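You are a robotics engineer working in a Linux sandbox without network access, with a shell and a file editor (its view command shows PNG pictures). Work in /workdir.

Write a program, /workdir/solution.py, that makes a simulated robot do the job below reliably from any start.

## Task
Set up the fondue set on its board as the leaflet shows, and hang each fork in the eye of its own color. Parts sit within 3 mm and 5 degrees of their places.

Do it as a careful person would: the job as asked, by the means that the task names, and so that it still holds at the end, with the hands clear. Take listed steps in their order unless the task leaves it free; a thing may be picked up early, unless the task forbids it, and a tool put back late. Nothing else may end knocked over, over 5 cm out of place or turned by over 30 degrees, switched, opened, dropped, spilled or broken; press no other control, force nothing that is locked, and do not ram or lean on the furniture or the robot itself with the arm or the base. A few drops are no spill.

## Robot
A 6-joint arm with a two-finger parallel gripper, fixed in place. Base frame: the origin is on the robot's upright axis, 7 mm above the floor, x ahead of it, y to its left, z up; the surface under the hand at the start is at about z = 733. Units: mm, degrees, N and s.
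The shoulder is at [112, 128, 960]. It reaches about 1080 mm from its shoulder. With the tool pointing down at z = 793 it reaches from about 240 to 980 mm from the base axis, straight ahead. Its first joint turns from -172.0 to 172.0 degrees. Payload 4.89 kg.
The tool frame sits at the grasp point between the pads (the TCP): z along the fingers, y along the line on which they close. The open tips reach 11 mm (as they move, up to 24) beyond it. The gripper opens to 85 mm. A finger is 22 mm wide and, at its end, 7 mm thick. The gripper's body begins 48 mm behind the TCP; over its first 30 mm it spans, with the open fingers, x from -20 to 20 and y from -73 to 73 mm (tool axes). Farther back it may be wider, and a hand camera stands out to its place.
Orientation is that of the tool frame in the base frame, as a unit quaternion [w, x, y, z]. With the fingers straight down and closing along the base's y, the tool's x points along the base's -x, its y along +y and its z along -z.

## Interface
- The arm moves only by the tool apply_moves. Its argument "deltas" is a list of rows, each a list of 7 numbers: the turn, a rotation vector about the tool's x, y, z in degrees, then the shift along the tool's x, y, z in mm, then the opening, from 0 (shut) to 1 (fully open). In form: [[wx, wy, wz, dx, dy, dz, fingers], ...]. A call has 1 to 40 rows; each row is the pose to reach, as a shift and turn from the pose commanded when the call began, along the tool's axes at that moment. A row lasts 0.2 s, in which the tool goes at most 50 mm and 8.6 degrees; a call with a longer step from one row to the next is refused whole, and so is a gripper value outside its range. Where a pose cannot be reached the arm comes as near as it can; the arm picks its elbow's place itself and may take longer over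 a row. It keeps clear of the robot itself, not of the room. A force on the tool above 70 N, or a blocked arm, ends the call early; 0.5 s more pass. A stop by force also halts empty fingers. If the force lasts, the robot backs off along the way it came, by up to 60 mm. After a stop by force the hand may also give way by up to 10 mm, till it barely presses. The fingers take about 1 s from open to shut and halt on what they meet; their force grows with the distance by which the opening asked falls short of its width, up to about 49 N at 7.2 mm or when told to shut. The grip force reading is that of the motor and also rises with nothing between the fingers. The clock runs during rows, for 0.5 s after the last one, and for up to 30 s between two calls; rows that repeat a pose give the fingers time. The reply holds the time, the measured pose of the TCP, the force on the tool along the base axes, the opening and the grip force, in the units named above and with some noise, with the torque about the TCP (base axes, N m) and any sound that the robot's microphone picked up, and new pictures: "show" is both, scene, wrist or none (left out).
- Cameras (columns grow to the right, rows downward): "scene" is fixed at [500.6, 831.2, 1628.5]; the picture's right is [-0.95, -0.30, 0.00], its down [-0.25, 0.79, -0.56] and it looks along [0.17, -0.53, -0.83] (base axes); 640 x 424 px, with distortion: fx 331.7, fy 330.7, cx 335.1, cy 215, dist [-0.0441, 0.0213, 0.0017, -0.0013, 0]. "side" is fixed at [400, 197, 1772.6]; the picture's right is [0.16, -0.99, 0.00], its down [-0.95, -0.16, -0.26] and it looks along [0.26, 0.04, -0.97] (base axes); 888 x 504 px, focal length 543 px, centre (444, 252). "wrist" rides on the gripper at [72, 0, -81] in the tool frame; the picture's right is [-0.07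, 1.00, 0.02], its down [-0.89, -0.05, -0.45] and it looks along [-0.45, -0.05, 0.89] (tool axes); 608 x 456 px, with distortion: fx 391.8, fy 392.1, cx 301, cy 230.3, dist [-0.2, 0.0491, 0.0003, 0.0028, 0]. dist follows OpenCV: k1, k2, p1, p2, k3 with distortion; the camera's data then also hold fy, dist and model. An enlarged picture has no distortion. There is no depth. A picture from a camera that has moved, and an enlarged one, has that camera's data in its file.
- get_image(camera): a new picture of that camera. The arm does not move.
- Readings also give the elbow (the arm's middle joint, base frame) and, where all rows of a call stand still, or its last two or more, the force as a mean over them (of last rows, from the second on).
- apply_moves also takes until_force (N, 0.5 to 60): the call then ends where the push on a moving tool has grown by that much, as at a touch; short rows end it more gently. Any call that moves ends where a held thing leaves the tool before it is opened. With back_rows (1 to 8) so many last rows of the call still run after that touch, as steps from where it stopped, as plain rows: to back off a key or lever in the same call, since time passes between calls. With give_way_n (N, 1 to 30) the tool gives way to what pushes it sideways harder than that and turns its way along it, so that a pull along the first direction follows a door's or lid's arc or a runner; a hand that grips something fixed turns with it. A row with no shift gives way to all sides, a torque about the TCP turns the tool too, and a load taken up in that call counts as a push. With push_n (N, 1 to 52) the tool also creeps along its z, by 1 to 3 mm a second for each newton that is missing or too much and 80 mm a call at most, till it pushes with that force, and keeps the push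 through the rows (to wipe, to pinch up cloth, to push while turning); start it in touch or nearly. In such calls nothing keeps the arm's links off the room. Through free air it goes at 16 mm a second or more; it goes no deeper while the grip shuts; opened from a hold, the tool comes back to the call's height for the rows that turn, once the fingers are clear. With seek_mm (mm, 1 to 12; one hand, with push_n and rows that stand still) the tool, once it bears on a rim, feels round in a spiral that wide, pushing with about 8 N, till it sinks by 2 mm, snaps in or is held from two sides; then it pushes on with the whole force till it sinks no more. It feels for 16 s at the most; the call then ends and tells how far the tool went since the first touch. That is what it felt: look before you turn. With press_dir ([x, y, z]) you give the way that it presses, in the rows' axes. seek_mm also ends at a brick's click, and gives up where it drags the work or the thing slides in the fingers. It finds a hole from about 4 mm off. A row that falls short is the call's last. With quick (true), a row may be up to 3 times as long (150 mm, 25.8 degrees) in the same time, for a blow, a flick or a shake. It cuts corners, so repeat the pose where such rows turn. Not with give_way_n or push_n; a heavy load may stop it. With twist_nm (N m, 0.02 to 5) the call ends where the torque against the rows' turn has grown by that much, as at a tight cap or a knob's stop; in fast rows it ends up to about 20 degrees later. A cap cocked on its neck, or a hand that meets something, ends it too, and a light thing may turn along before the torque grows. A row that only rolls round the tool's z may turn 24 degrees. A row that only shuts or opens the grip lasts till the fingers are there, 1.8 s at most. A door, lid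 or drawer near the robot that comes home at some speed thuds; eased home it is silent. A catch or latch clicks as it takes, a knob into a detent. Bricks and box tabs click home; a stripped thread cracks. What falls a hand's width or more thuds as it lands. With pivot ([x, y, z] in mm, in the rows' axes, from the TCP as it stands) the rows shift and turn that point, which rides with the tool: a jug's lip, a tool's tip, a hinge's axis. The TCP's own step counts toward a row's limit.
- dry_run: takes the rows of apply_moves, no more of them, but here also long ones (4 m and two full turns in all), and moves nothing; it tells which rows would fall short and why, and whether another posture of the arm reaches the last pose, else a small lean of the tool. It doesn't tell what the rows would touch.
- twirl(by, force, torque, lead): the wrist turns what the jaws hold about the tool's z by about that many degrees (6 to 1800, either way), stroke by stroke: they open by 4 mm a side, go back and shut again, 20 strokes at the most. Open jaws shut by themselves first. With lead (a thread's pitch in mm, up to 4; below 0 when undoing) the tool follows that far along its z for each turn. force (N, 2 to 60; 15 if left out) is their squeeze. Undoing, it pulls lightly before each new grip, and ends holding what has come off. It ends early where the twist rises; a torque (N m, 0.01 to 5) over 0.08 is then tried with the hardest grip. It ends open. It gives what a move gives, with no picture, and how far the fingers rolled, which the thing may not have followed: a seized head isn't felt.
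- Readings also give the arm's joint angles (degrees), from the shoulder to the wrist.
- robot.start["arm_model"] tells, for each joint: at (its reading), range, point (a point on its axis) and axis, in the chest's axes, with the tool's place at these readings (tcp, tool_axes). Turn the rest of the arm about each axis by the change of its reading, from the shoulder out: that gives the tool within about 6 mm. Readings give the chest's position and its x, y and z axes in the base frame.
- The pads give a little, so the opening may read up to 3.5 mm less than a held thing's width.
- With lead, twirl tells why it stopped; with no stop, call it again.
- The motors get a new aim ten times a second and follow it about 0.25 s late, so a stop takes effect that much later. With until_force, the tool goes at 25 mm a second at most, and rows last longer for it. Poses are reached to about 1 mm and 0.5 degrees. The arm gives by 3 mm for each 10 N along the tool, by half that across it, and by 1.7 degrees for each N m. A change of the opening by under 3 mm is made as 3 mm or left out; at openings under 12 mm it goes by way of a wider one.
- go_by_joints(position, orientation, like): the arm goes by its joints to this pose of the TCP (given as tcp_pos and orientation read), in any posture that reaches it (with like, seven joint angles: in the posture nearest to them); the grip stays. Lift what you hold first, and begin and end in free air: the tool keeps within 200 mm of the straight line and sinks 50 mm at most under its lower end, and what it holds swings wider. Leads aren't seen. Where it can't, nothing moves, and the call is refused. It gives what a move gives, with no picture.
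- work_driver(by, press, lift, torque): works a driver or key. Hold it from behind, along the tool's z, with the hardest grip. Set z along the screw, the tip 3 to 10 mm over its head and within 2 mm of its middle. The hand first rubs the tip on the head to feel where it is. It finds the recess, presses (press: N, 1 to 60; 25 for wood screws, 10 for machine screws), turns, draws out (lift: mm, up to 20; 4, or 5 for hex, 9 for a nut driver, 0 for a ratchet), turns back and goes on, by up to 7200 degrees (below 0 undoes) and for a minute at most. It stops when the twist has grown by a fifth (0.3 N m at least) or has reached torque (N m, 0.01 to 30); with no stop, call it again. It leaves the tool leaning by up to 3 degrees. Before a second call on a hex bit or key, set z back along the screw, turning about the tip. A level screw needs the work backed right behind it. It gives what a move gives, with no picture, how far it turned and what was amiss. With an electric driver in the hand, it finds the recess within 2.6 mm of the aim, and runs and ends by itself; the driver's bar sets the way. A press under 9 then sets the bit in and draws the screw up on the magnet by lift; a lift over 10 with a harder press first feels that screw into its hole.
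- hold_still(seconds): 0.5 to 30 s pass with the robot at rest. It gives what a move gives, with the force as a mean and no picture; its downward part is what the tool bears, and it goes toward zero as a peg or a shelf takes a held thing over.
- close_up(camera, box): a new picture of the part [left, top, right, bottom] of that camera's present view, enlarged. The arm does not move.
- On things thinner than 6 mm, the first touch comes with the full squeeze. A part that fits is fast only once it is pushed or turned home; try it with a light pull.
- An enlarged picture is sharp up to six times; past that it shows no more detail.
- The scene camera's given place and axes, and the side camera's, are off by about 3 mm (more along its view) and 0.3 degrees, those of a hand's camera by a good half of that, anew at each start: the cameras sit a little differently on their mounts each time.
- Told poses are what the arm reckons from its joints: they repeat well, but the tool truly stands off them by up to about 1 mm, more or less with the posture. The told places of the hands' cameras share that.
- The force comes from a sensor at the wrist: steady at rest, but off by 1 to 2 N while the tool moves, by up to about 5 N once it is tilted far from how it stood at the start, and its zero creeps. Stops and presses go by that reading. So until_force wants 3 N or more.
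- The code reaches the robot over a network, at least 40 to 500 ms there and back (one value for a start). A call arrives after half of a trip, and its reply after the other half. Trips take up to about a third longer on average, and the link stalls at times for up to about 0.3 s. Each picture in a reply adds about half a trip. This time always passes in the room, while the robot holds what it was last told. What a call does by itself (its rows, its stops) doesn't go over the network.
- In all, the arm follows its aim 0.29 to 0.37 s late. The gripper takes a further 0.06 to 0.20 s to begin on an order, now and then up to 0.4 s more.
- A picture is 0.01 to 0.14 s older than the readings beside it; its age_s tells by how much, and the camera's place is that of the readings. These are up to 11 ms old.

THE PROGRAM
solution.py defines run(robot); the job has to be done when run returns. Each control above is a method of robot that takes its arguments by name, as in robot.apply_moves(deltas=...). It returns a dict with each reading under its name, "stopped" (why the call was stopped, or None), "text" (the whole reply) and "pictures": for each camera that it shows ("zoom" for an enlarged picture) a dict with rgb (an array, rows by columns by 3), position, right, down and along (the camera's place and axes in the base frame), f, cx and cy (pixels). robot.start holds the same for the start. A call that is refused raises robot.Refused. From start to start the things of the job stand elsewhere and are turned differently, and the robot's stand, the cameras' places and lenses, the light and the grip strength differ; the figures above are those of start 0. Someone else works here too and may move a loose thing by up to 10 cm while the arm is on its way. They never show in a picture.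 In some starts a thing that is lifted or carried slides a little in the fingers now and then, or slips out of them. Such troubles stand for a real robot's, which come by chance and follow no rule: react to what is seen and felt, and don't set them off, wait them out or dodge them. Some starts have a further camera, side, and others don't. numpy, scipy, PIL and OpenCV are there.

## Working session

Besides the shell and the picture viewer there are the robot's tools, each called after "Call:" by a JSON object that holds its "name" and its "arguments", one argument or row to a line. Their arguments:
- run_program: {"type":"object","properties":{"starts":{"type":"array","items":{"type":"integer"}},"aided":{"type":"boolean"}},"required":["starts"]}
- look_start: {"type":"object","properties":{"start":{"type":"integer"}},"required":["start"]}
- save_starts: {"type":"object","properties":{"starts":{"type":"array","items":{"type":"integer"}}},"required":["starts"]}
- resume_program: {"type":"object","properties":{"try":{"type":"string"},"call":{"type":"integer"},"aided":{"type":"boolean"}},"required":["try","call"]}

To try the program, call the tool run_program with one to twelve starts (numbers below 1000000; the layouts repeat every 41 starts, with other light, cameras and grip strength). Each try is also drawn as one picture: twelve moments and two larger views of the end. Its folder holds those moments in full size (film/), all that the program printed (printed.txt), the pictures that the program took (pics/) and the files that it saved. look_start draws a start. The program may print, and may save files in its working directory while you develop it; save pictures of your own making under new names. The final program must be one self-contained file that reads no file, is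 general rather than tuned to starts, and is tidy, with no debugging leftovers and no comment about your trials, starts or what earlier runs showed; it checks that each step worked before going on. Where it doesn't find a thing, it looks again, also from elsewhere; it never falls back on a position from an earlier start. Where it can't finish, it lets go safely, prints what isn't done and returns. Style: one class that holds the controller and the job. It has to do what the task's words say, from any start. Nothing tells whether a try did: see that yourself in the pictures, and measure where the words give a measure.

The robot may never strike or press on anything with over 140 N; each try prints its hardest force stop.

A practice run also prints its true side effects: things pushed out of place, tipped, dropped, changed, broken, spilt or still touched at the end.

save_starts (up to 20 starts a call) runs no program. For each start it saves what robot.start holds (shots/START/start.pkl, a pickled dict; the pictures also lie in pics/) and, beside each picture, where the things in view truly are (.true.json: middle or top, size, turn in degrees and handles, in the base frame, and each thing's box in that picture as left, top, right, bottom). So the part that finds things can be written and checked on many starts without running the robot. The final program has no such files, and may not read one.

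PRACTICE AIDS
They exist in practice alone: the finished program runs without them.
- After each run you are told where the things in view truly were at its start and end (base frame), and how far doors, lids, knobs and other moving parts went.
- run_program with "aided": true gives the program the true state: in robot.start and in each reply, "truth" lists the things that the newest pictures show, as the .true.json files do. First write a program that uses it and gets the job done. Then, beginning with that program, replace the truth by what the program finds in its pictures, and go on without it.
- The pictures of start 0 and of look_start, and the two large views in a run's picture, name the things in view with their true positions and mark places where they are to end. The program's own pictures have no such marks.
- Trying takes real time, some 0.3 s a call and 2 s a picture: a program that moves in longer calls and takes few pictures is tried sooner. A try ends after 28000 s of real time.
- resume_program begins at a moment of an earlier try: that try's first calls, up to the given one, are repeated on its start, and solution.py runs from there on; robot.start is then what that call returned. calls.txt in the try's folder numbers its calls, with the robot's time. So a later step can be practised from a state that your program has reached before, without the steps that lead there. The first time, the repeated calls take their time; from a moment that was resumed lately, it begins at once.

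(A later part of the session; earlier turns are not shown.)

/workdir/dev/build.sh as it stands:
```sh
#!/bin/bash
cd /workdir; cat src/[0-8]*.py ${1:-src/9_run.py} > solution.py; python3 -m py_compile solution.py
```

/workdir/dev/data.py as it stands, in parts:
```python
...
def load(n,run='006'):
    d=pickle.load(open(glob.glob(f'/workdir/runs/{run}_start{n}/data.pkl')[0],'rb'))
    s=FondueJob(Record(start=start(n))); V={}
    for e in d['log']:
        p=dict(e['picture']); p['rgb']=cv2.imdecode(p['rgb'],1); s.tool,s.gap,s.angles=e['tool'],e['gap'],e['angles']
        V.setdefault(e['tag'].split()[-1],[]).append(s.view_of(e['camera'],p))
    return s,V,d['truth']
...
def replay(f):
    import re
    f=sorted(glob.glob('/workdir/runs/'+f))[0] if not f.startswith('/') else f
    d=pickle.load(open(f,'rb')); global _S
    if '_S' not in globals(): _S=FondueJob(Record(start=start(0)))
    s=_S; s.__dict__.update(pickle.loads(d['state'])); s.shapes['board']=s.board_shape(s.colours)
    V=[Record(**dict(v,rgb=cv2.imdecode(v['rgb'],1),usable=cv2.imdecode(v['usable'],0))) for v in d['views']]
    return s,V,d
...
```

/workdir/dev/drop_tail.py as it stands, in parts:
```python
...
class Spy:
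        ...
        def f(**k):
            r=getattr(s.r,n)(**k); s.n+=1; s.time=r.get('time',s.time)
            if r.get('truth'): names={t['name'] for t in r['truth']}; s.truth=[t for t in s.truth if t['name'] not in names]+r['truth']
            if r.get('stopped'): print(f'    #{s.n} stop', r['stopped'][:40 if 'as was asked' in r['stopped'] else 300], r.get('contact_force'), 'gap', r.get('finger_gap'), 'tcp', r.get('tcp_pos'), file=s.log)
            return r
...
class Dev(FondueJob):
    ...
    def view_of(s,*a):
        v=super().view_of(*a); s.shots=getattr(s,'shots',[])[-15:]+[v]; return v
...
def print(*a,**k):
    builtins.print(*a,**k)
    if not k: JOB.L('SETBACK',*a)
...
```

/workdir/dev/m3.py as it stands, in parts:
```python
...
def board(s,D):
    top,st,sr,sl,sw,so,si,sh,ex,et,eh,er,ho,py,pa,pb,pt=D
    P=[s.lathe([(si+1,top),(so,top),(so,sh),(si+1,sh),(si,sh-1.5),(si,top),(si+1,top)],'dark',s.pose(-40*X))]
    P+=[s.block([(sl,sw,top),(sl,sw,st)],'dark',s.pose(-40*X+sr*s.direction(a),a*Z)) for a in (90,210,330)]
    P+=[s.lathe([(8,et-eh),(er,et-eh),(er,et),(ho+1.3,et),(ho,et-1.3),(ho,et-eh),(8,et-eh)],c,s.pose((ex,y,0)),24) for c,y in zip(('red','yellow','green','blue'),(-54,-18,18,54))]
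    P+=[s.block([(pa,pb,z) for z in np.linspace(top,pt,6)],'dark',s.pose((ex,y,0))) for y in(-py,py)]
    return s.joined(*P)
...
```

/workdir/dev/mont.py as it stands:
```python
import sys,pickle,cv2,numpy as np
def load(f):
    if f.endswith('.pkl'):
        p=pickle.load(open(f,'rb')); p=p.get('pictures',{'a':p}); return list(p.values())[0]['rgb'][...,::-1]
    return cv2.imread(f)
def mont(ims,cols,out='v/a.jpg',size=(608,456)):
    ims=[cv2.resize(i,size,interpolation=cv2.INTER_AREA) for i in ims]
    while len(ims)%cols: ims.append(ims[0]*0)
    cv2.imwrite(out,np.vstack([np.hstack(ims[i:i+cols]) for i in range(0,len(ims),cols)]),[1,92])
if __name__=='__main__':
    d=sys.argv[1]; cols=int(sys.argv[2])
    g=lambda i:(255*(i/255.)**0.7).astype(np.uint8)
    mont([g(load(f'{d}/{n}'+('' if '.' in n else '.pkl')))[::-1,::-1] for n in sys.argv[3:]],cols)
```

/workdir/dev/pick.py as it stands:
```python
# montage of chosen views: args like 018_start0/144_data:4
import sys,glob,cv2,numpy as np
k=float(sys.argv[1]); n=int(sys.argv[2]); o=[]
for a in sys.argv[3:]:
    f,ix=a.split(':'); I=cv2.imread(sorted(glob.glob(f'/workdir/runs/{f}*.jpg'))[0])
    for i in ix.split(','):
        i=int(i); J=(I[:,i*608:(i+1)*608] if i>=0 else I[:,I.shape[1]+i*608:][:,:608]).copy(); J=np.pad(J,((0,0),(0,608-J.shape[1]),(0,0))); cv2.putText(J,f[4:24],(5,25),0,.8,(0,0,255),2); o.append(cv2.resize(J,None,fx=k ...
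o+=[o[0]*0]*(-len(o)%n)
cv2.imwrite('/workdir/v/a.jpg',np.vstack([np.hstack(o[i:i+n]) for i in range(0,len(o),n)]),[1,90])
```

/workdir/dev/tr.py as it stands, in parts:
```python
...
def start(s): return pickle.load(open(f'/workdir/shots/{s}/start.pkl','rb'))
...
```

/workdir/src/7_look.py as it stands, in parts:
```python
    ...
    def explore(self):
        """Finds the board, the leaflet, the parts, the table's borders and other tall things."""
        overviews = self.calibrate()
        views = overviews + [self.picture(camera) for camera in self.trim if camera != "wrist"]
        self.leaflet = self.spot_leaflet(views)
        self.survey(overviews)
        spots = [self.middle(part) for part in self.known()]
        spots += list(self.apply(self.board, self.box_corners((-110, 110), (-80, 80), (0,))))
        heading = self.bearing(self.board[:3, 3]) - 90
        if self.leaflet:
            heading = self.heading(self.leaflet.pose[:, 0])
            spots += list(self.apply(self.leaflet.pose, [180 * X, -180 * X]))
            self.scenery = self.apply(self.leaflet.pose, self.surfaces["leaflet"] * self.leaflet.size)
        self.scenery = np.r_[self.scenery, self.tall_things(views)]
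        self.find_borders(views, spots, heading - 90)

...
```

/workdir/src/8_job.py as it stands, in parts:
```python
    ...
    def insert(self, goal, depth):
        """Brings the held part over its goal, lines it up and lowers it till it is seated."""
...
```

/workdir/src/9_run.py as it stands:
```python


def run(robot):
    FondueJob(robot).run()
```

Call:
{"name": "run_program", "arguments": {
  "starts": [3,6,12,13,18,22,15,17,19,23,25,26],
  "aided": true
}}

```text
start 3: the program ran to its end; ended at 1524 s after 641 calls; force stops 0; side effects: none; picture: runs/020_start3/film.png
truly, at the start (base frame, mm): fondue board middle [871.0, 322.0, 791.0], turned -110.0 degrees; burner cup middle [693.0, 523.0, 749.0], turned -4.0 degrees; burner cover middle [651.0, 300.0, 743.0], turned -117.0 degrees; stand leg middle [939.0, -9.0, 778.0], turned 79.0 degrees; stand leg middle [977.0, -17.0, 778.0], turned 79.0 degrees; stand leg middle [1015.0, -25.0, 778.0], turned 79.0 degrees; stand ring middle [869.0, 79.0, 743.0], turned -29.0 degrees; fondue pot middle [738.0, 651.0, 765.0], turned -92.0 degrees; pot lid middle [885.0, 549.0, 754.0], turned 7.0 degrees; green fondue fork middle [726.0, 173.0, 756.0], turned -84.0 degrees; red fondue fork middle [733.0, 123.0, 756.0], turned -97.0 degrees; blue fondue fork middle [728.0, 77.0, 756.0], turned -97.0 degrees; yellow fondue fork middle [722.0, 31.0, 756.0], turned -97.0 degrees; fork rest middle [712.0, 103.0, 745.0], turned -97.0 degrees
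truly, at the end (base frame, mm): fondue board middle [870.0, 322.0, 791.0], turned -110.0 degrees; burner cup middle [883.0, 358.0, 764.0], turned -6.0 degrees; burner cover middle [883.0, 357.0, 779.0], turned -117.0 degrees; stand leg middle [931.0, 341.0, 789.0], turned 160.0 degrees; stand leg middle [875.0, 408.0, 789.0], turned 100.0 degrees; stand leg middle [845.0, 326.0, 789.0], turned 40.0 degrees; stand ring middle [884.0, 358.0, 828.0], turned -27.0 degrees; fondue pot middle [884.0, 389.0, 859.0], turned -90.0 degrees; pot lid middle [883.0, 358.0, 900.0], turned -10.0 degrees; green fondue fork middle [855.0, 226.0, 831.0], turned 70.0 degrees; red fondue fork middle [789.0, 250.0, 831.0], turned 70.0 degrees; blue fondue fork middle [887.0, 214.0, 831.0], turned 70.0 degrees; yellow fondue fork middle [822.0, 238.0, 831.0], turned 70.0 degrees
cup: it has slipped out of the fingers
lid: it has slipped out of the fingers
blue fork: it has slipped out of the fingers
The fondue set is set up.

start 6: the program ran to its end; ended at 973 s after 455 calls; force stops 0; side effects: none; picture: runs/020_start6/film.png
truly, at the start (base frame, mm): fondue board middle [643.0, 148.0, 794.0], turned -99.0 degrees; burner cup middle [843.0, 219.0, 751.0], turned -149.0 degrees; burner cover middle [679.0, 329.0, 745.0], turned 152.0 degrees; stand leg middle [724.0, -231.0, 781.0], turned 63.0 degrees; stand leg middle [759.0, -249.0, 781.0], turned 63.0 degrees; stand leg middle [794.0, -267.0, 781.0], turned 62.0 degrees; stand ring middle [749.0, -91.0, 745.0], turned -93.0 degrees; fondue pot middle [637.0, 468.0, 768.0], turned -20.0 degrees; pot lid middle [840.0, 356.0, 756.0], turned 91.0 degrees; green fondue fork middle [564.0, -134.0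, 757.0], turned -110.0 degrees; red fondue fork middle [552.0, -170.0, 757.0], turned -108.0 degrees; blue fondue fork middle [580.0, -84.0, 757.0], turned -108.0 degrees; yellow fondue fork middle [594.0, -42.0, 757.0], turned -108.0 degrees; leg rack middle [759.0, -249.0, 748.0], turned -27.0 degrees; fork rest middle [554.0, -100.0, 746.0], turned -108.0 degrees
truly, at the end (base frame, mm): fondue board middle [643.0, 148.0, 794.0], turned -99.0 degrees; burner cup middle [649.0, 188.0, 766.0], turned -104.0 degrees; burner cover middle [649.0, 187.0, 782.0], turned 117.0 degrees; stand leg middle [699.0, 179.0, 792.0], turned 171.0 degrees; stand leg middle [630.0, 235.0, 792.0], turned 111.0 degrees; stand leg middle [617.0, 148.0, 792.0], turned 51.0 degrees; stand ring middle [650.0, 188.0, 832.0], turned -63.0 degrees; fondue pot middle [644.0, 219.0, 864.0], turned -78.0 degrees; pot lid middle [650.0, 187.0, 906.0], turned 77.0 degrees; green fondue fork middle [646.0, 50.0, 835.0], turned 81.0 degrees; red fondue fork middle [575.0, 60.0, 835.0], turned 81.0 degrees; blue fondue fork middle [681.0, 44.0, 835.0], turned -99.0 degrees; yellow fondue fork middle [610.0, 55.0, 835.0], turned 81.0 degrees; fork rest middle [554.0, -100.0, 746.0], turned -108.0 degrees
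lid: the fingers did not close on it
The fondue set is set up.

start 12: the program ran to its end; ended at 1374 s after 567 calls; force stops 0; side effects: none; picture: runs/020_start12/film.png
truly, at the start (base frame, mm): fondue board middle [886.0, 223.0, 790.0], turned -17.0 degrees; burner cup middle [783.0, 371.0, 748.0], turned -84.0 degrees; burner cover middle [710.0, 227.0, 743.0], turned -63.0 degrees; stand leg middle [855.0, -154.0, 777.0], turned 100.0 degrees; stand leg middle [893.0, -148.0, 777.0], turned 100.0 degrees; stand leg middle [930.0, -141.0, 777.0], turned 100.0 degrees; stand ring middle [941.0, 33.0, 742.0], turned -90.0 degrees; fondue pot middle [741.0, 521.0, 765.0], turned -6.0 degrees; pot lid middle [966.0, 458.0, 753.0], turned -104.0 degrees; green fondue fork middle [744.0, -96.0, 754.0], turned -86.0 degrees; red fondue fork middle [738.0, -21.0, 754.0], turned -85.0 degrees; blue fondue fork middle [741.0, -51.0, 754.0], turned -86.0 degrees; yellow fondue fork middle [735.0, 40.0, 754.0], turned -83.0 degrees; fork rest middle [719.0, -29.0, 744.0], turned -86.0 degrees
truly, at the end (base frame, mm): fondue board middle [886.0, 223.0, 790.0], turned -16.0 degrees; burner cup middle [850.0, 234.0, 763.0], turned -85.0 degrees; burner cover middle [849.0, 234.0, 778.0], turned -64.0 degrees; stand leg middle [863.0, 281.0, 788.0], turned 73.0 degrees; stand leg middle [801.0, 222.0, 788.0], turned 13.0 degrees; stand leg middle [883.0, 197.0, 788.0], turned 133.0 degrees; stand ring middle [849.0, 233.0, 826.0], turned -76.0 degrees; fondue pot middle [826.0, 229.0, 857.0], turned 6.0 degrees; pot lid middle [850.0, 233.0, 901.0], turned -147.0 degrees; green fondue fork middle [980.0, 213.0, 829.0], turned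 164.0 degrees; red fondue fork middle [961.0, 147.0, 829.0], turned 163.0 degrees; blue fondue fork middle [990.0, 245.0, 829.0], turned 164.0 degrees; yellow fondue fork middle [971.0, 179.0, 829.0], turned 164.0 degrees
yellow fork: it has slipped out of the fingers
red fork: it has slipped out of the fingers
red fork: the fingers did not close on it
Giving up: there is no way to grip the pot
Not done: pot, lid

start 13: the program ran to its end; ended at 853 s after 427 calls; force stops 0; side effects: none; picture: runs/020_start13/film.png
truly, at the start (base frame, mm): fondue board middle [831.0, 347.0, 787.0], turned 162.0 degrees; burner cup middle [637.0, 214.0, 744.0], turned -141.0 degrees; burner cover middle [627.0, 340.0, 739.0], turned 176.0 degrees; stand leg middle [925.0, 52.0, 775.0], turned 58.0 degrees; stand leg middle [957.0, 30.0, 775.0], turned 56.0 degrees; stand leg middle [989.0, 9.0, 775.0], turned 56.0 degrees; stand ring middle [881.0, 145.0, 739.0], turned 142.0 degrees; fondue pot middle [900.0, 522.0, 761.0], turned 0.0 degrees; pot lid middle [695.0, 576.0, 750.0], turned 171.0 degrees; green fondue fork middle [703.0, 125.0, 752.0], turned -85.0 degrees; red fondue fork middle [707.0, 78.0, 752.0], turned -75.0 degrees; blue fondue fork middle [711.0, 32.0, 752.0], turned -85.0 degrees; yellow fondue fork middle [714.0, -15.0, 752.0], turned -85.0 degrees
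truly, at the end (base frame, mm): fondue board middle [831.0, 347.0, 787.0], turned 162.0 degrees; burner cup middle [868.0, 334.0, 760.0], turned -81.0 degrees; burner cover middle [868.0, 334.0, 775.0], turned 176.0 degrees; stand leg middle [852.0, 287.0, 785.0], turned 72.0 degrees; stand leg middle [918.0, 345.0, 785.0], turned 12.0 degrees; stand leg middle [834.0, 373.0, 785.0], turned 132.0 degrees; stand ring middle [868.0, 335.0, 824.0], turned 157.0 degrees; fondue pot middle [900.0, 335.0, 856.0], turned -180.0 degrees; pot lid middle [868.0, 335.0, 897.0], turned 156.0 degrees; green fondue fork middle [735.0, 360.0, 827.0], turned 162.0 degrees; red fondue fork middle [757.0, 427.0, 827.0], turned 162.0 degrees; blue fondue fork middle [725.0, 327.0, 827.0], turned 162.0 degrees; yellow fondue fork middle [746.0, 393.0, 827.0], turned 162.0 degrees
The fondue set is set up.

start 18: the program ran to its end; ended at 1119 s after 515 calls; force stops 0; side effects: none; picture: runs/020_start18/film.png
truly, at the start (base frame, mm): fondue board middle [545.0, -355.0, 800.0], turned -130.0 degrees; burner cup middle [482.0, -148.0, 757.0], turned -67.0 degrees; burner cover middle [344.0, -335.0, 751.0], turned 25.0 degrees; stand leg middle [345.0, -686.0, 787.0], turned 37.0 degrees; stand leg middle [378.0, -711.0, 787.0], turned -145.0 degrees; stand leg middle [392.0, -750.0, 787.0], turned 36.0 degrees; stand ring middle [456.0, -563.0, 751.0], turned -158.0 degrees; fondue pot middle [638.0, -29.0, 774.0], turned -155.0 degrees; pot lid middle [274.0, -469.0, 762.0], turned 123.0 degrees; green fondue fork middle [854.0, -189.0, 764.0], turned -38.0 degrees; red fondue fork middle [775.0, -151.0, 764.0], turned -15.0 degrees; blue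 fondue fork middle [823.0, -169.0, 764.0], turned -34.0 degrees; yellow fondue fork middle [735.0, -132.0, 764.0], turned -26.0 degrees; drip pan middle [700.0, 141.0, 750.0], turned -167.0 degrees; drip pan middle [777.0, 83.0, 750.0], turned -153.0 degrees; drip pan middle [765.0, 213.0, 750.0], turned -143.0 degrees
truly, at the end (base frame, mm): fondue board middle [545.0, -355.0, 800.0], turned -130.0 degrees; burner cup middle [571.0, -324.0, 772.0], turned -82.0 degrees; burner cover middle [570.0, -324.0, 788.0], turned 40.0 degrees; stand leg middle [611.0, -358.0, 798.0], turned -40.0 degrees; stand leg middle [580.0, -274.0, 798.0], turned -100.0 degrees; stand leg middle [522.0, -342.0, 798.0], turned 20.0 degrees; stand ring middle [571.0, -324.0, 838.0], turned -146.0 degrees; fondue pot middle [582.0, -295.0, 870.0], turned -110.0 degrees; pot lid middle [572.0, -325.0, 912.0], turned 153.0 degrees; green fondue fork middle [497.0, -440.0, 841.0], turned 50.0 degrees; red fondue fork middle [442.0, -395.0, 841.0], turned 50.0 degrees; blue fondue fork middle [524.0, -463.0, 841.0], turned 50.0 degrees; yellow fondue fork middle [470.0, -418.0, 841.0], turned 50.0 degrees
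ring: nothing bears it where it should sit
ring: it has slipped out of the fingers
green fork: it has slipped out of the fingers
The fondue set is set up.

start 22: the program ran to its end; ended at 974 s after 442 calls; force stops 0; side effects: none; picture: runs/020_start22/film.png
truly, at the start (base frame, mm): fondue board middle [763.0, 295.0, 800.0], turned -91.0 degrees; burner cup middle [582.0, 160.0, 757.0], turned 40.0 degrees; burner cover middle [596.0, 394.0, 751.0], turned 175.0 degrees; stand leg middle [833.0, -52.0, 787.0], turned 82.0 degrees; stand leg middle [872.0, -57.0, 787.0], turned 82.0 degrees; stand leg middle [912.0, -63.0, 787.0], turned 82.0 degrees; stand ring middle [850.0, 69.0, 751.0], turned -107.0 degrees; fondue pot middle [862.0, 654.0, 774.0], turned -87.0 degrees; pot lid middle [630.0, 627.0, 762.0], turned 17.0 degrees; green fondue fork middle [684.0, -50.0, 763.0], turned -81.0 degrees; red fondue fork middle [685.0, 37.0, 763.0], turned -85.0 degrees; blue fondue fork middle [686.0, -15.0, 763.0], turned -89.0 degrees; yellow fondue fork middle [684.0, -114.0, 763.0], turned -94.0 degrees; fork rest middle [665.0, -37.0, 752.0], turned -89.0 degrees
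truly, at the end (base frame, mm): fondue board middle [763.0, 295.0, 800.0], turned -91.0 degrees; burner cup middle [764.0, 334.0, 773.0], turned 23.0 degrees; burner cover middle [764.0, 335.0, 788.0], turned 161.0 degrees; stand leg middle [815.0, 334.0, 798.0], turned 179.0 degrees; stand leg middle [738.0, 380.0, 798.0], turned 119.0 degrees; stand leg middle [737.0, 291.0, 798.0], turned 59.0 degrees; stand ring middle [764.0, 335.0, 838.0], turned -77.0 degrees; fondue pot middle [753.0, 365.0, 870.0], turned -70.0 degrees; pot lid middle [764.0, 335.0, 913.0], turned 5.0 degrees; green fondue fork middle [779.0, 197.0, 841.0], turned 89.0 degrees; red fondue fork middle [707.0, 199.0, 841.0], turned 89.0 degrees; blue fondue fork middle [815.0, 197.0, 841.0], turned 89.0 degrees; yellow fondue fork middle [744.0, 198.0, 841.0], turned 89.0 degrees
cup: the fingers did not close on it
lid: it has slipped out of the fingers
The fondue set is set up.

start 15: the program ran to its end; ended at 872 s after 380 calls; force stops 0; side effects: none; picture: runs/020_start15/film.png
truly, at the start (base frame, mm): fondue board middle [803.0, 245.0, 803.0], turned -74.0 degrees; burner cup middle [671.0, 380.0, 760.0], turned 107.0 degrees; burner cover middle [634.0, 173.0, 755.0], turned -138.0 degrees; stand leg middle [858.0, -142.0, 790.0], turned 120.0 degrees; stand leg middle [891.0, -123.0, 790.0], turned 120.0 degrees; stand leg middle [925.0, -103.0, 790.0], turned 120.0 degrees; stand ring middle [886.0, 10.0, 755.0], turned -83.0 degrees; fondue pot middle [918.0, 559.0, 777.0], turned 67.0 degrees; pot lid middle [701.0, 544.0, 766.0], turned 0.0 degrees; green fondue fork middle [700.0, -47.0, 768.0], turned -114.0 degrees; red fondue fork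 middle [652.0, -123.0, 768.0], turned -128.0 degrees; blue fondue fork middle [681.0, -82.0, 768.0], turned -112.0 degrees; yellow fondue fork middle [713.0, -8.0, 768.0], turned -104.0 degrees
truly, at the end (base frame, mm): fondue board middle [803.0, 245.0, 803.0], turned -74.0 degrees; burner cup middle [793.0, 282.0, 776.0], turned 107.0 degrees; burner cover middle [793.0, 283.0, 791.0], turned -123.0 degrees; stand leg middle [841.0, 296.0, 801.0], turned 16.0 degrees; stand leg middle [757.0, 317.0, 801.0], turned 136.0 degrees; stand leg middle [781.0, 234.0, 801.0], turned 77.0 degrees; stand ring middle [793.0, 283.0, 840.0], turned -68.0 degrees; fondue pot middle [775.0, 308.0, 871.0], turned -54.0 degrees; pot lid middle [792.0, 283.0, 912.0], turned -15.0 degrees; green fondue fork middle [846.0, 160.0, 843.0], turned 106.0 degrees; red fondue fork middle [779.0, 140.0, 843.0], turned 106.0 degrees; blue fondue fork middle [880.0, 169.0, 843.0], turned 106.0 degrees; yellow fondue fork middle [813.0, 150.0, 843.0], turned 106.0 degrees
The fondue set is set up.

start 17: the program ran to its end; ended at 802 s after 399 calls; force stops 0; side effects: none; picture: runs/020_start17/film.png
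truly, at the start (base frame, mm): fondue board middle [913.0, 244.0, 807.0], turned 158.0 degrees; burner cup middle [779.0, 112.0, 764.0], turned 54.0 degrees; burner cover middle [732.0, 361.0, 759.0], turned 61.0 degrees; stand leg middle [832.0, -174.0, 794.0], turned 52.0 degrees; stand leg middle [864.0, -198.0, 794.0], turned 52.0 degrees; stand leg middle [895.0, -222.0, 794.0], turned 51.0 degrees; stand ring middle [939.0, -30.0, 758.0], turned 157.0 degrees; fondue pot middle [989.0, 461.0, 781.0], turned 178.0 degrees; pot lid middle [818.0, 486.0, 769.0], turned 164.0 degrees; green fondue fork middle [724.0, -105.0, 771.0], turned -102.0 degrees; red fondue fork middle [773.0, -36.0, 771.0], turned -114.0 degrees; blue fondue fork middle [756.0, -76.0, 771.0], turned -114.0 degrees; yellow fondue fork middle [772.0, -8.0, 771.0], turned -118.0 degrees
truly, at the end (base frame, mm): fondue board middle [913.0, 244.0, 807.0], turned 158.0 degrees; burner cup middle [949.0, 230.0, 779.0], turned 114.0 degrees; burner cover middle [949.0, 229.0, 795.0], turned 1.0 degrees; stand leg middle [929.0, 182.0, 805.0], turned 68.0 degrees; stand leg middle [1000.0, 236.0, 805.0], turned -172.0 degrees; stand leg middle [918.0, 270.0, 805.0], turned 127.0 degrees; stand ring middle [949.0, 229.0, 844.0], turned 112.0 degrees; fondue pot middle [981.0, 227.0, 876.0], turned 177.0 degrees; pot lid middle [949.0, 229.0, 918.0], turned 135.0 degrees; green fondue fork middle [816.0, 265.0, 847.0], turned 157.0 degrees; red fondue fork middle [843.0, 330.0, 847.0], turned 157.0 degrees; blue fondue fork middle [803.0, 232.0, 847.0], turned 157.0 degrees; yellow fondue fork middle [830.0, 298.0, 847.0], turned 158.0 degrees
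The fondue set is set up.

start 19: the program ran to its end; ended at 925 s after 384 calls; force stops 0; side effects: none; picture: runs/020_start19/film.png
truly, at the start (base frame, mm): fondue board middle [779.0, 151.0, 796.0], turned 94.0 degrees; burner cup middle [623.0, 323.0, 753.0], turned -51.0 degrees; burner cover middle [560.0, 159.0, 748.0], turned 89.0 degrees; stand leg middle [753.0, -241.0, 783.0], turned -58.0 degrees; stand leg middle [785.0, -219.0, 783.0], turned 124.0 degrees; stand leg middle [818.0, -196.0, 783.0], turned 124.0 degrees; stand ring middle [813.0, -57.0, 747.0], turned -102.0 degrees; fondue pot middle [814.0, 464.0, 770.0], turned 24.0 degrees; pot lid middle [620.0, -112.0, 758.0], turned -165.0 degrees; green fondue fork middle [688.0, 574.0, 759.0], turned 67.0 degrees; red fondue fork middle [636.0, 493.0, 759.0], turned 62.0 degrees; blue fondue fork middle [668.0, 537.0, 759.0], turned 65.0 degrees; yellow fondue fork middle [618.0, 439.0, 759.0], turned 59.0 degrees; leg rack middle [785.0, -219.0, 750.0], turned 34.0 degrees
truly, at the end (base frame, mm): fondue board middle [779.0, 151.0, 796.0], turned 94.0 degrees; burner cup middle [782.0, 112.0, 769.0], turned -66.0 degrees; burner cover middle [782.0, 112.0, 784.0], turned 89.0 degrees; stand leg middle [731.0, 109.0, 794.0], turned -176.0 degrees; stand leg middle [810.0, 69.0, 794.0], turned 124.0 degrees; stand leg middle [804.0, 157.0, 794.0], turned 64.0 degrees; stand ring middle [781.0, 112.0, 833.0], turned -87.0 degrees; fondue pot middle [795.0, 84.0, 865.0], turned 117.0 degrees; pot lid middle [781.0, 112.0, 907.0], turned -135.0 degrees; green fondue fork middle [754.0, 245.0, 836.0], turned 93.0 degrees; red fondue fork middle [824.0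, 250.0, 836.0], turned 94.0 degrees; blue fondue fork middle [719.0, 242.0, 836.0], turned 93.0 degrees; yellow fondue fork middle [789.0, 247.0, 836.0], turned 94.0 degrees
The fondue set is set up.

start 23: the program ran to its end; ended at 1116 s after 501 calls; force stops 0; side effects: none; picture: runs/020_start23/film.png
truly, at the start (base frame, mm): fondue board middle [850.0, 319.0, 791.0], turned 17.0 degrees; burner cup middle [595.0, 368.0, 750.0], turned 27.0 degrees; burner cover middle [678.0, 181.0, 745.0], turned -83.0 degrees; stand leg middle [859.0, -42.0, 779.0], turned 65.0 degrees; stand leg middle [893.0, -58.0, 779.0], turned 64.0 degrees; stand leg middle [926.0, -75.0, 779.0], turned 64.0 degrees; stand ring middle [888.0, 78.0, 744.0], turned 60.0 degrees; fondue pot middle [727.0, 558.0, 766.0], turned -50.0 degrees; pot lid middle [932.0, 499.0, 755.0], turned 104.0 degrees; green fondue fork middle [677.0, 104.0, 757.0], turned -107.0 degrees; red fondue fork middle [660.0, 20.0, 757.0], turned -107.0 degrees; blue fondue fork middle [649.0, -26.0, 757.0], turned -107.0 degrees; yellow fondue fork middle [673.0, 68.0, 757.0], turned -100.0 degrees; fork rest middle [650.0, 50.0, 746.0], turned -100.0 degrees; leg rack middle [893.0, -58.0, 747.0], turned -26.0 degrees
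truly, at the end (base frame, mm): fondue board middle [850.0, 319.0, 791.0], turned 17.0 degrees; burner cup middle [815.0, 308.0, 765.0], turned -9.0 degrees; burner cover middle [815.0, 308.0, 779.0], turned -53.0 degrees; stand leg middle [800.0, 354.0, 789.0], turned 107.0 degrees; stand leg middle [781.0, 273.0, 789.0], turned 47.0 degrees; stand leg middle [861.0, 297.0, 789.0], turned 166.0 degrees; stand ring middle [814.0, 309.0, 826.0], turned 75.0 degrees; fondue pot middle [790.0, 290.0, 856.0], turned 38.0 degrees; pot lid middle [814.0, 308.0, 896.0], turned 104.0 degrees; green fondue fork middle [932.0, 360.0, 829.0], turned -163.0 degrees; red fondue fork middle [951.0, 297.0, 829.0], turned -164.0 degrees; blue fondue fork middle [922.0, 393.0, 829.0], turned 17.0 degrees; yellow fondue fork middle [941.0, 328.0, 829.0], turned -163.0 degrees; fork rest middle [650.0, 50.0, 746.0], turned -100.0 degrees
cup: the fingers did not close on it
The fondue set is set up.

start 25: the program did not end by itself; ended at 54 s after 29 calls; force stops 0; side effects: none; picture: runs/020_start25/film.png
truly, at the start (base frame, mm): fondue board middle [870.0, 254.0, 803.0], turned -92.0 degrees; burner cup middle [683.0, 263.0, 760.0], turned 2.0 degrees; burner cover middle [692.0, 154.0, 755.0], turned 113.0 degrees; stand leg middle [899.0, -79.0, 790.0], turned 89.0 degrees; stand leg middle [938.0, -80.0, 790.0], turned -90.0 degrees; stand leg middle [977.0, -81.0, 790.0], turned 89.0 degrees; stand ring middle [807.0, -210.0, 754.0], turned -105.0 degrees; fondue pot middle [671.0, 574.0, 777.0], turned -179.0 degrees; pot lid middle [917.0, 512.0, 765.0], turned -55.0 degrees; green fondue fork middle [795.0, 26.0, 766.0], turned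 -100.0 degrees; red fondue fork middle [790.0, -12.0, 766.0], turned -98.0 degrees; blue fondue fork middle [777.0, -72.0, 766.0], turned -103.0 degrees; yellow fondue fork middle [803.0, 71.0, 766.0], turned -100.0 degrees; fork rest middle [772.0, 6.0, 755.0], turned -100.0 degrees
truly, at the end (base frame, mm): fondue board middle [870.0, 254.0, 803.0], turned -92.0 degrees; burner cup middle [683.0, 263.0, 760.0], turned 2.0 degrees; burner cover middle [692.0, 154.0, 755.0], turned 113.0 degrees; stand leg middle [899.0, -79.0, 790.0], turned 89.0 degrees; stand leg middle [938.0, -80.0, 790.0], turned -90.0 degrees; stand leg middle [977.0, -81.0, 790.0], turned 89.0 degrees; stand ring middle [807.0, -210.0, 754.0], turned -105.0 degrees; fondue pot middle [671.0, 574.0, 777.0], turned -179.0 degrees; pot lid middle [917.0, 512.0, 765.0], turned -55.0 degrees; green fondue fork middle [795.0, 26.0, 766.0], turned -100.0 degrees; red fondue fork middle [790.0, -12.0, 766.0], turned -98.0 degrees; blue fondue fork middle [777.0, -72.0, 766.0], turned -103.0 degrees; yellow fondue fork middle [803.0, 71.0, 766.0], turned -100.0 degrees; drip pan middle [660.0, 723.0, 754.0], turned -106.0 degrees; drip pan middle [675.0, 815.0, 754.0], turned -86.0 degrees; green candle middle [892.0, 737.0, 807.0], turned -86.0 degrees

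start 26: the program ran to its end; ended at 280 s after 115 calls; force stops 0; side effects: none; picture: runs/020_start26/film.png
truly, at the start (base frame, mm): fondue board middle [827.0, 209.0, 788.0], turned 14.0 degrees; burner cup middle [640.0, 322.0, 746.0], turned 84.0 degrees; burner cover middle [930.0, 371.0, 742.0], turned 105.0 degrees; stand leg middle [852.0, -72.0, 776.0], turned 67.0 degrees; stand leg middle [886.0, -87.0, 776.0], turned 67.0 degrees; stand leg middle [921.0, -102.0, 776.0], turned 67.0 degrees; stand ring middle [850.0, 56.0, 741.0], turned 85.0 degrees; fondue pot middle [894.0, 500.0, 763.0], turned -6.0 degrees; pot lid middle [715.0, 537.0, 752.0], turned 29.0 degrees; green fondue fork middle [707.0, -44.0, 753.0], turned -87.0 degrees; red fondue fork middle [705.0, 3.0, 753.0], turned -103.0 degrees; blue fondue fork middle [703.0, 51.0, 753.0], turned -94.0 degrees; yellow fondue fork middle [711.0, -83.0, 753.0], turned -96.0 degrees; fork rest middle [688.0, -21.0, 742.0], turned -87.0 degrees
truly, at the end (base frame, mm): fondue board middle [827.0, 209.0, 788.0], turned 14.0 degrees; burner cup middle [791.0, 200.0, 762.0], turned 54.0 degrees; burner cover middle [975.0, 300.0, 742.0], turned 105.0 degrees; stand leg middle [852.0, -72.0, 776.0], turned 67.0 degrees; stand leg middle [886.0, -87.0, 776.0], turned 67.0 degrees; stand leg middle [921.0, -102.0, 776.0], turned 67.0 degrees; stand ring middle [850.0, 56.0, 741.0], turned 85.0 degrees; fondue pot middle [894.0, 500.0, 763.0], turned -6.0 degrees; pot lid middle [715.0, 537.0, 752.0], turned 29.0 degrees; green fondue fork middle [707.0, -44.0, 753.0], turned -87.0 degrees; red fondue fork middle [705.0, 3.0, 753.0], turned -103.0 degrees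; blue fondue fork middle [703.0, 51.0, 753.0], turned -94.0 degrees; yellow fondue fork middle [711.0, -83.0, 753.0], turned -96.0 degrees
cover: the fingers did not close on it
Giving up: there is no way to grip the cover
Not done: cover, leg, leg, leg, ring, pot, lid, blue fork, green fork, yellow fork, red fork
```

```bash
cd /workdir && cat > dev/lg.sh <<'E'
#!/bin/bash
# lg.sh RUN_startN FROMCALL N
awk -v a=$2 '{n=$1; sub(/#/,"",n); if (n+0>=a) on=1} on' /workdir/runs/$1/log.txt | sed -E 's/ t[0-9]+ c[0-9]+//; s/ +/ /g; s/\[ /[/g; s/stopped in row ([0-9]+): the force on the tool/r\1 F/' | cut -c1-${4:-170} | head -${3:-30}
E
chmod +x dev/lg.sh; tail -15 runs/020_start25/printed.txt; cat runs/020_start25/log.txt; tail -3 runs/020_start25/calls.txt; ls runs/020_start25; echo; grep -n SETBACK runs/020_start12/log.txt | cut -c1-100; dev/lg.sh 020_start26 55 30
```

```text
#27 t50 c3 board err[-0.8  0.2  0.2] tilt 0.0/0 yaw -91/-92 k 0.970 table 746.9 trim [ 0.4 -1.1  2.7]
27 52.6 s close_up
28 53.3 s get_image
29 53.9 s get_image
027_board.jpg
027_board.pkl
calls.txt
film
film.png
log.txt
pics
printed.txt
solution.py

78:#330 t711 c66 SETBACK yellow fork: it has slipped out of the fingers
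94:#396 t867 c76 SETBACK red fork: it has slipped out of the fingers
103:#440 t983 c98 SETBACK red fork: the fingers did not close on it
143:#566 t1357 c181 SETBACK Giving up: there is no way to grip the pot
144:#567 t1374 c181 SETBACK Not done: pot, lid
#59 examine cup True True [94, 95] off [0.5 -0.1 0.2] err[0.6 -0.7 0.1] tilt 0.1/0 yaw -30/54
#63 FIND cover err[1. 0.3 -0.2] tilt 0.0/0 yaw 0/105
#63 plan cover cost 6/59 tilt 10 gap 65
#71 take [98.9] err[-44.3 71. -0.2] tilt 0.0/0 yaw 0/105 gap 0.0/50.7 [-0.2 0.1 -0.1]
#71 SETBACK cover: the fingers did not close on it
#76 track [86] False
#80 examine cup True True [86, 95] off [0.4 -0.1 0.2] err[0.5 -0.7 0.1] tilt 0.2/0 yaw -30/54
#96 FIND cover err[0.5 0.3 -0.2] tilt 0.0/0 yaw 0/105
#96 plan cover None
#96 lay aside
#96 plan cover None
#102 FIND cover err[0.3 0.3 0.4] tilt 1.0/0 yaw 1/105
#102 plan cover None
#102 lay aside
#102 plan cover None
#108 FIND cover err[0.5 0.2 -0.2] tilt 0.0/0 yaw 0/105
#108 plan cover None
#108 lay aside
#108 plan cover None
#114 FIND cover err[0.3 0.2 0.5] tilt 0.9/0 yaw 16/105
#114 plan cover None
#114 lay aside
#114 plan cover None
#114 SETBACK Giving up: there is no way to grip the cover
#115 SETBACK Not done: cover, leg, leg, leg, ring, pot, lid, blue fork, green fork, yellow fork, red fork
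#115 end
```

```bash
cd /workdir && export OMP_NUM_THREADS=1 OPENBLAS_NUM_THREADS=1 && ls runs/020_start25/pics | tr '\n' ' '; wc -c runs/020_start25/printed.txt; cat runs/020_start25/pics/$(ls runs/020_start25/pics | grep wrist.json | tail -1) | head -c 700; dev/build.sh dev/off_tail.py
```

```text
000_scene.json 000_scene.png 000_side.json 000_side.png 000_wrist.json 000_wrist.png 001_scene.json 001_scene.png 003_zoom.json 003_zoom.png 006_zoom.json 006_zoom.png 008_zoom.json 008_zoom.png 011_wrist.json 011_wrist.png 013_wrist.json 013_wrist.png 016_wrist.json 016_wrist.png 018_wrist.json 018_wrist.png 021_wrist.json 021_wrist.png 023_wrist.json 023_wrist.png 026_wrist.json 026_wrist.png 028_wrist.json 028_wrist.png 031_wrist.json 031_wrist.png 032_zoom.json 032_zoom.png 033_zoom.json 033_zoom.png 034_scene.json 034_scene.png 035_side.json 035_side.png 0 runs/020_start25/printed.txt
{"position": [571.6, 557.1, 1198.5], "right": [-0.5804, 0.8143, -0.009], "down": [0.7122, 0.5129, 0.4793], "along": [0.3949, 0.2718, -0.8777], "f": 398.3, "cx": 319.4, "cy": 233.7, "fy": 397.8, "dist": [-0.1841, 0.0423, -0.0005, 0.0009, 0], "model": "radial", "age_s": 0.036}
```

```bash
cd /workdir && export OMP_NUM_THREADS=1 OPENBLAS_NUM_THREADS=1 && cat > dev/t16.py <<'E'
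from data import *
import json,resource,faulthandler,tracemalloc; faulthandler.enable()
r=sys.argv[1]
s,_,d=replay(r+'/*board.pkl'); s.overviews=[]
def pic(f):
    p=json.load(open(f)); p['rgb']=cv2.imread(f[:-4]+'png')[...,::-1]; return s.view_of(f[:-5].split('_')[-1],p)
fs=sorted(glob.glob(f'/workdir/runs/{r}/pics/0[0-3]*.json'))
W=[pic(f) for f in fs if 'wrist' in f][1:10]; F={c:pic([f for f in fs if c in f][-1]) for c in s.trim if c!='wrist'}
s.calibrate=lambda:W; s.picture=lambda c:F[c]
tracemalloc.start()
for n in ('scan','tall_things','find_borders'):
    def wrap(f,n=n):
        def g(*a):
            tracemalloc.reset_peak(); t=time.time(); o=f(*a); print(n,a[1] if n=='scan' else '',tracemalloc.get_traced_memory()[1]>>20,'MB',resource.getrusage(0).ru_maxrss>>10,'%.1fs'%(time.time()-t),flush=True); return o
        return g
    setattr(s,n,wrap(getattr(s,n)))
s.explore()
E
python3 dev/t16.py 020_start25 2>&1 | tail -22
```

```text
scan leaflet 53 MB 171 1.1s
scan leaflet 38 MB 171 0.9s
scan leaflet 38 MB 171 0.9s
scan leaflet 38 MB 171 0.9s
scan lid 80 MB 199 0.1s
scan pot 83 MB 215 0.5s
scan ring 96 MB 226 0.2s
scan blue fork 124 MB 246 0.7s
scan green fork 124 MB 247 0.5s
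scan yellow fork 134 MB 256 0.5s
scan red fork 131 MB 256 1.2s
scan cover 131 MB 256 0.2s
scan leg 145 MB 266 1.0s
scan cup 203 MB 354 1.1s
tall_things  164 MB 354 0.4s
find_borders  158 MB 354 2.2s
```

```bash
cd /workdir && export OMP_NUM_THREADS=1 OPENBLAS_NUM_THREADS=1 && cat dev/t11.py | head -30; python3 dev/pick.py .5 4 020_start26/096_find:4,6,7,8 ; dev/lg.sh 020_start12 396 45 150
```

```text
from data import *
import collections
def why(s):
    C=collections.Counter(); base=FondueJob.effort
    def effort(pose,gaps,points,rise):
        a,b=s.joints(pose),s.joints(s.shifted(pose,rise*Z)); tag='pick' if np.ndim(gaps)==0 else 'goal'
        if a is None or b is None: C[tag,'reach']+=1
        elif abs(a[5])>168: C[tag,'roll']+=1
        else: C[tag,next(('r%d'%i for i,(r,m) in enumerate(zip(s.room(pose,gaps,points),s.MARGINS)) if r/m<.8),'ok')]+=1
        return base(s,pose,gaps,points,rise)
    s.effort=effort; return C
if __name__=='__main__':
  for f in sys.argv[1:]:
    s,V,d=replay(f); k=d['kind']; part=[p for p in s.parts if p.kind==k and p.fallen and p.pose is not None][0]
    seat=[x for x in s.seats if x.kind==k and not x.done][0]; goals=s.goals(seat); rise=seat.depth*s.scale+s.POISE
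    print(f,'pose',part.pose[:3,3],'z-table %.1f'%(part.pose[2,3]-s.table),'axis',part.pose[:3,2],'x',part.pose[:3,0],'bearing %.0f'%s.bearing(part.pose[:3,3]))
    C=why(s); t=time.time(); g=s.plan(part,goals,rise); print('  plan',g and g.total,dict(C),'%.1fs'%(time.time()-t)); C.clear()
    if "-q" in sys.argv[0:0]+[__import__("os").environ.get("Q","")]: continue
    def take(part,grip): s.grip=s.inverse(grip.pick)@part.pose; s.G=grip
    s.take=take; s.put_down=lambda pose:None
    ok=s.lay_aside(part,goals,rise); print('  aside',ok,dict(C),'%.1fs'%(time.time()-t)); C.clear()
    if ok:
        part.pose=s.G.goal; g=s.plan(part,goals,rise); print('  then',part.pose[:3,3],part.pose[:3,2],g and g.total,dict(C))
 #396 stop stopped in row 16: the held thing left the tool; the commanded pose is now the measured one [-0.7, 0.0, -0.5] gap 0.0 tcp [793.6, 7.2, 1001
#396 SETBACK red fork: it has slipped out of the fingers
#401 track [82] False
#419 FIND red fork err[-1.6 0.3 1.7] tilt 90.4/90 yaw -41/-171
#423 examine lid True True [91, 91] off [0.2 0.1 0. ] err[-0.8 0.8 -0.8] tilt 0.1/0 yaw -45/-149
#429 FIND red fork err[-2.1 -0.7 1.7] tilt 89.7/90 yaw -52/-171
#429 plan red fork None
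#429 lay aside
#429 plan red fork cost 25/191 tilt 2 gap 17
#440 take [77.2] err[0.8 -1.7 1.7] tilt 89.7/90 yaw -52/-158 gap 0.0/2.9 [0. -0.4 0.7]
#440 SETBACK red fork: the fingers did not close on it
#445 track [81] False
#451 FIND red fork err[-1.3 -0.4 1.3] tilt 90.6/90 yaw 106/-172
#455 examine lid True True [97, 97] off [0.3 0. 0. ] err[-0.7 0.7 -0.8] tilt 0.1/0 yaw -45/-149
#461 FIND red fork err[-1.9 -0.7 1.1] tilt 89.7/90 yaw 122/-172
#461 plan red fork None
#461 lay aside
#461 plan red fork cost 35/202 tilt 20 gap 17
#468 take [77.5] err[-2. -0.6 1.1] tilt 89.7/90 yaw 122/-71 gap 3.2/2.9 [0.3 -0.5 0.6]
 #471 stop r16 F [0.5, 0.2, 0.6] gap 3.2 tcp [683.4, 258.6, 764.1]
#473 put down tilt 90 [701.8 309.1 739.5]
#479 FIND red fork err[-1.2 -0.7 1.3] tilt 90.3/90 yaw -8/-110
#479 plan red fork cost 18/54 tilt 40 gap 20
#489 take [72.4] err[-0.5 -0.9 1.3] tilt 90.3/90 yaw -8/159 gap 12.4/12.4 [-0.4 -1.5 1.3]
#495 held slid 1.2 [79, 95] prior err[-1.6 0.7 -0.8] tilt 0.1/0 yaw 163/162 post err[-1. 0.6 -0.6] tilt 0.3/0 yaw 163/162
 #500 stop r2 F [-0.5, -0.4, 1.4] gap 12.4 tcp [939.0, 153.6, 901.1]
#500 lower short 0.1 xy [-0.2 0.2] F [-0.5 -0.4 1.4]
#506 examine red fork True True [61, 81] off [0.2 0.1 0. ] err[-0.3 0.2 -1.2] tilt 0.5/0 yaw 162/163
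#510 examine red fork True True [62, 79] off [0.3 0.2 0. ] err[-0.2 0.2 -1.2] tilt 0.5/0 yaw 162/163
#514 examine yellow fork True True [75, 81] off [-0.1 -0.3 0. ] err[-0.9 0.7 -1.2] tilt 0.3/0 yaw 164/164
#522 examine green fork True True [73, 86, 82, 97] off [-0.2 0.2 0. ] err[-0.1 0.3 -1.2] tilt 0.0/0 yaw 164/164
#526 examine blue fork True True [78, 86] off [0. -0. 0.] err[-0.2 0.8 -1.2] tilt 0.4/0 yaw 162/164
#534 examine lid False False [19, 98, 18, 95] off [3.1 0.6 3.3] err[-0.4 0.8 -0.6] tilt 8.0/8 yaw -45/-147
#542 examine pot False False [19, 58, 25, 63] off [-7.6 -0.1 -3.7] err[-0.8 1.8 -5.5] tilt 2.1/8 yaw -174/6
#548 FIND pot err[-2.2 0.9 3.2] tilt 10.2/8 yaw -174/6
#548 plan pot None
#548 lay aside
#548 plan pot None
#554 FIND pot err[-2.2 0.6 3.2] tilt 10.3/8 yaw -174/6
#554 plan pot None
#554 lay aside
#554 plan pot None
#560 FIND pot err[-2.1 0.9 2.6] tilt 10.9/8 yaw -174/6
#560 plan pot None
#560 lay aside
```

View /workdir/v/a.jpg

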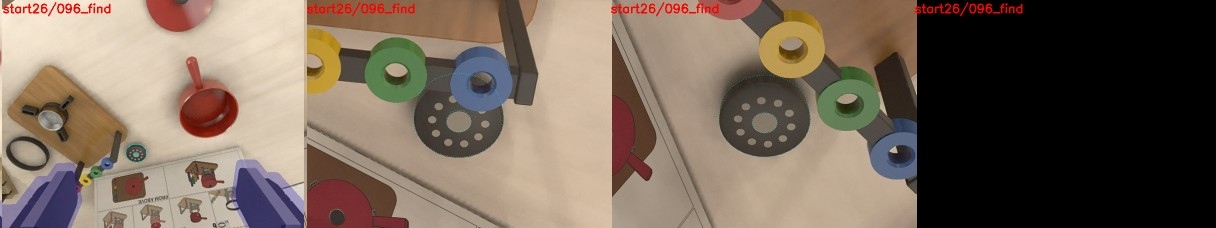

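```bash
cd /workdir && export OMP_NUM_THREADS=1 OPENBLAS_NUM_THREADS=1 && cat > /tmp/a.py <<'E'
import sys; sys.path.insert(0,'/workdir/dev')
from data import *
for f in sorted(glob.glob('/workdir/runs/020_start12/[45]*.pkl'))[:18]:
    d=pickle.load(open(f,'rb')); print(f[26:],[(t['centre'],t['tilt']) for t in d['truth'] if t['name'] in('fondue pot','pot lid','fondue board')])
E
python3 /tmp/a.py; sed -n '489,506p' runs/020_start12/calls.txt | tr '\n' ';'; python3 dev/pick.py .5 4 020_start12/461_find:0,1 020_start12/495_held:0,1 020_start12/495_held:-1 020_start12/534_exam:0,1 020_start12/542_exam:0
```

```text
401_track.pkl [([886.0, 223.0, 790.0], 0), ([818.0, 232.0, 857.0], 0), ([850.0, 233.0, 898.0], 0)]
419_find_red_fork.pkl [([886.0, 223.0, 790.0], 0), ([818.0, 232.0, 857.0], 0), ([850.0, 233.0, 898.0], 0)]
423_exam_lid.pkl [([886.0, 223.0, 790.0], 0), ([818.0, 232.0, 857.0], 0), ([850.0, 233.0, 898.0], 0)]
429_find_red_fork.pkl [([886.0, 223.0, 790.0], 0), ([818.0, 232.0, 857.0], 0), ([850.0, 233.0, 898.0], 0)]
440_take_red_fork.pkl [([886.0, 223.0, 790.0], 0), ([818.0, 232.0, 857.0], 0), ([850.0, 233.0, 898.0], 0)]
445_track.pkl [([886.0, 223.0, 790.0], 0), ([818.0, 232.0, 857.0], 0), ([850.0, 233.0, 898.0], 0)]
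451_find_red_fork.pkl [([886.0, 223.0, 790.0], 0), ([818.0, 232.0, 857.0], 0), ([850.0, 233.0, 898.0], 0)]
455_exam_lid.pkl [([886.0, 223.0, 790.0], 0), ([818.0, 232.0, 857.0], 0), ([850.0, 233.0, 898.0], 0)]
461_find_red_fork.pkl [([886.0, 223.0, 790.0], 0), ([818.0, 232.0, 857.0], 0), ([850.0, 233.0, 898.0], 0)]
468_take_red_fork.pkl [([886.0, 223.0, 790.0], 0), ([818.0, 232.0, 857.0], 0), ([850.0, 233.0, 898.0], 0)]
479_find_red_fork.pkl [([886.0, 223.0, 790.0], 0), ([826.0, 230.0, 857.0], 8), ([850.0, 233.0, 901.0], 8)]
489_take_red_fork.pkl [([886.0, 223.0, 790.0], 0), ([826.0, 230.0, 857.0], 8), ([850.0, 233.0, 901.0], 8)]
495_held_red_fork.pkl [([886.0, 223.0, 790.0], 0), ([826.0, 230.0, 857.0], 8), ([850.0, 233.0, 901.0], 8)]
506_exam_red_fork.pkl [([886.0, 223.0, 790.0], 0), ([826.0, 229.0, 857.0], 8), ([850.0, 233.0, 901.0], 8)]
510_exam_red_fork.pkl [([886.0, 223.0, 790.0], 0), ([826.0, 229.0, 857.0], 8), ([850.0, 233.0, 901.0], 8)]
514_exam_yellow_fork.pkl [([886.0, 223.0, 790.0], 0), ([826.0, 229.0, 857.0], 8), ([850.0, 233.0, 901.0], 8)]
522_exam_green_fork.pkl [([886.0, 223.0, 790.0], 0), ([826.0, 229.0, 857.0], 8), ([850.0, 233.0, 901.0], 8)]
526_exam_blue_fork.pkl [([886.0, 223.0, 790.0], 0), ([826.0, 229.0, 857.0], 8), ([850.0, 233.0, 901.0], 8)]
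489 1135.4 s apply_moves;490 1137.1 s apply_moves;491 1146.5 s apply_moves;492 1150.6 s apply_moves;493 1150.8 s close_up;494 1151.2 s close_up;495 1151.6 s close_up;496 1153.6 s apply_moves;497 1154.8 s apply_moves;498 1155.9 s apply_moves;499 1164.7 s apply_moves;500 1166.2 s apply_moves;501 1167.9 s apply_moves;502 1169.8 s apply_moves;503 1178.1 s apply_moves;504 1178.5 s close_up;505 1183.5 s apply_moves;506 1183.7 s close_up;
```

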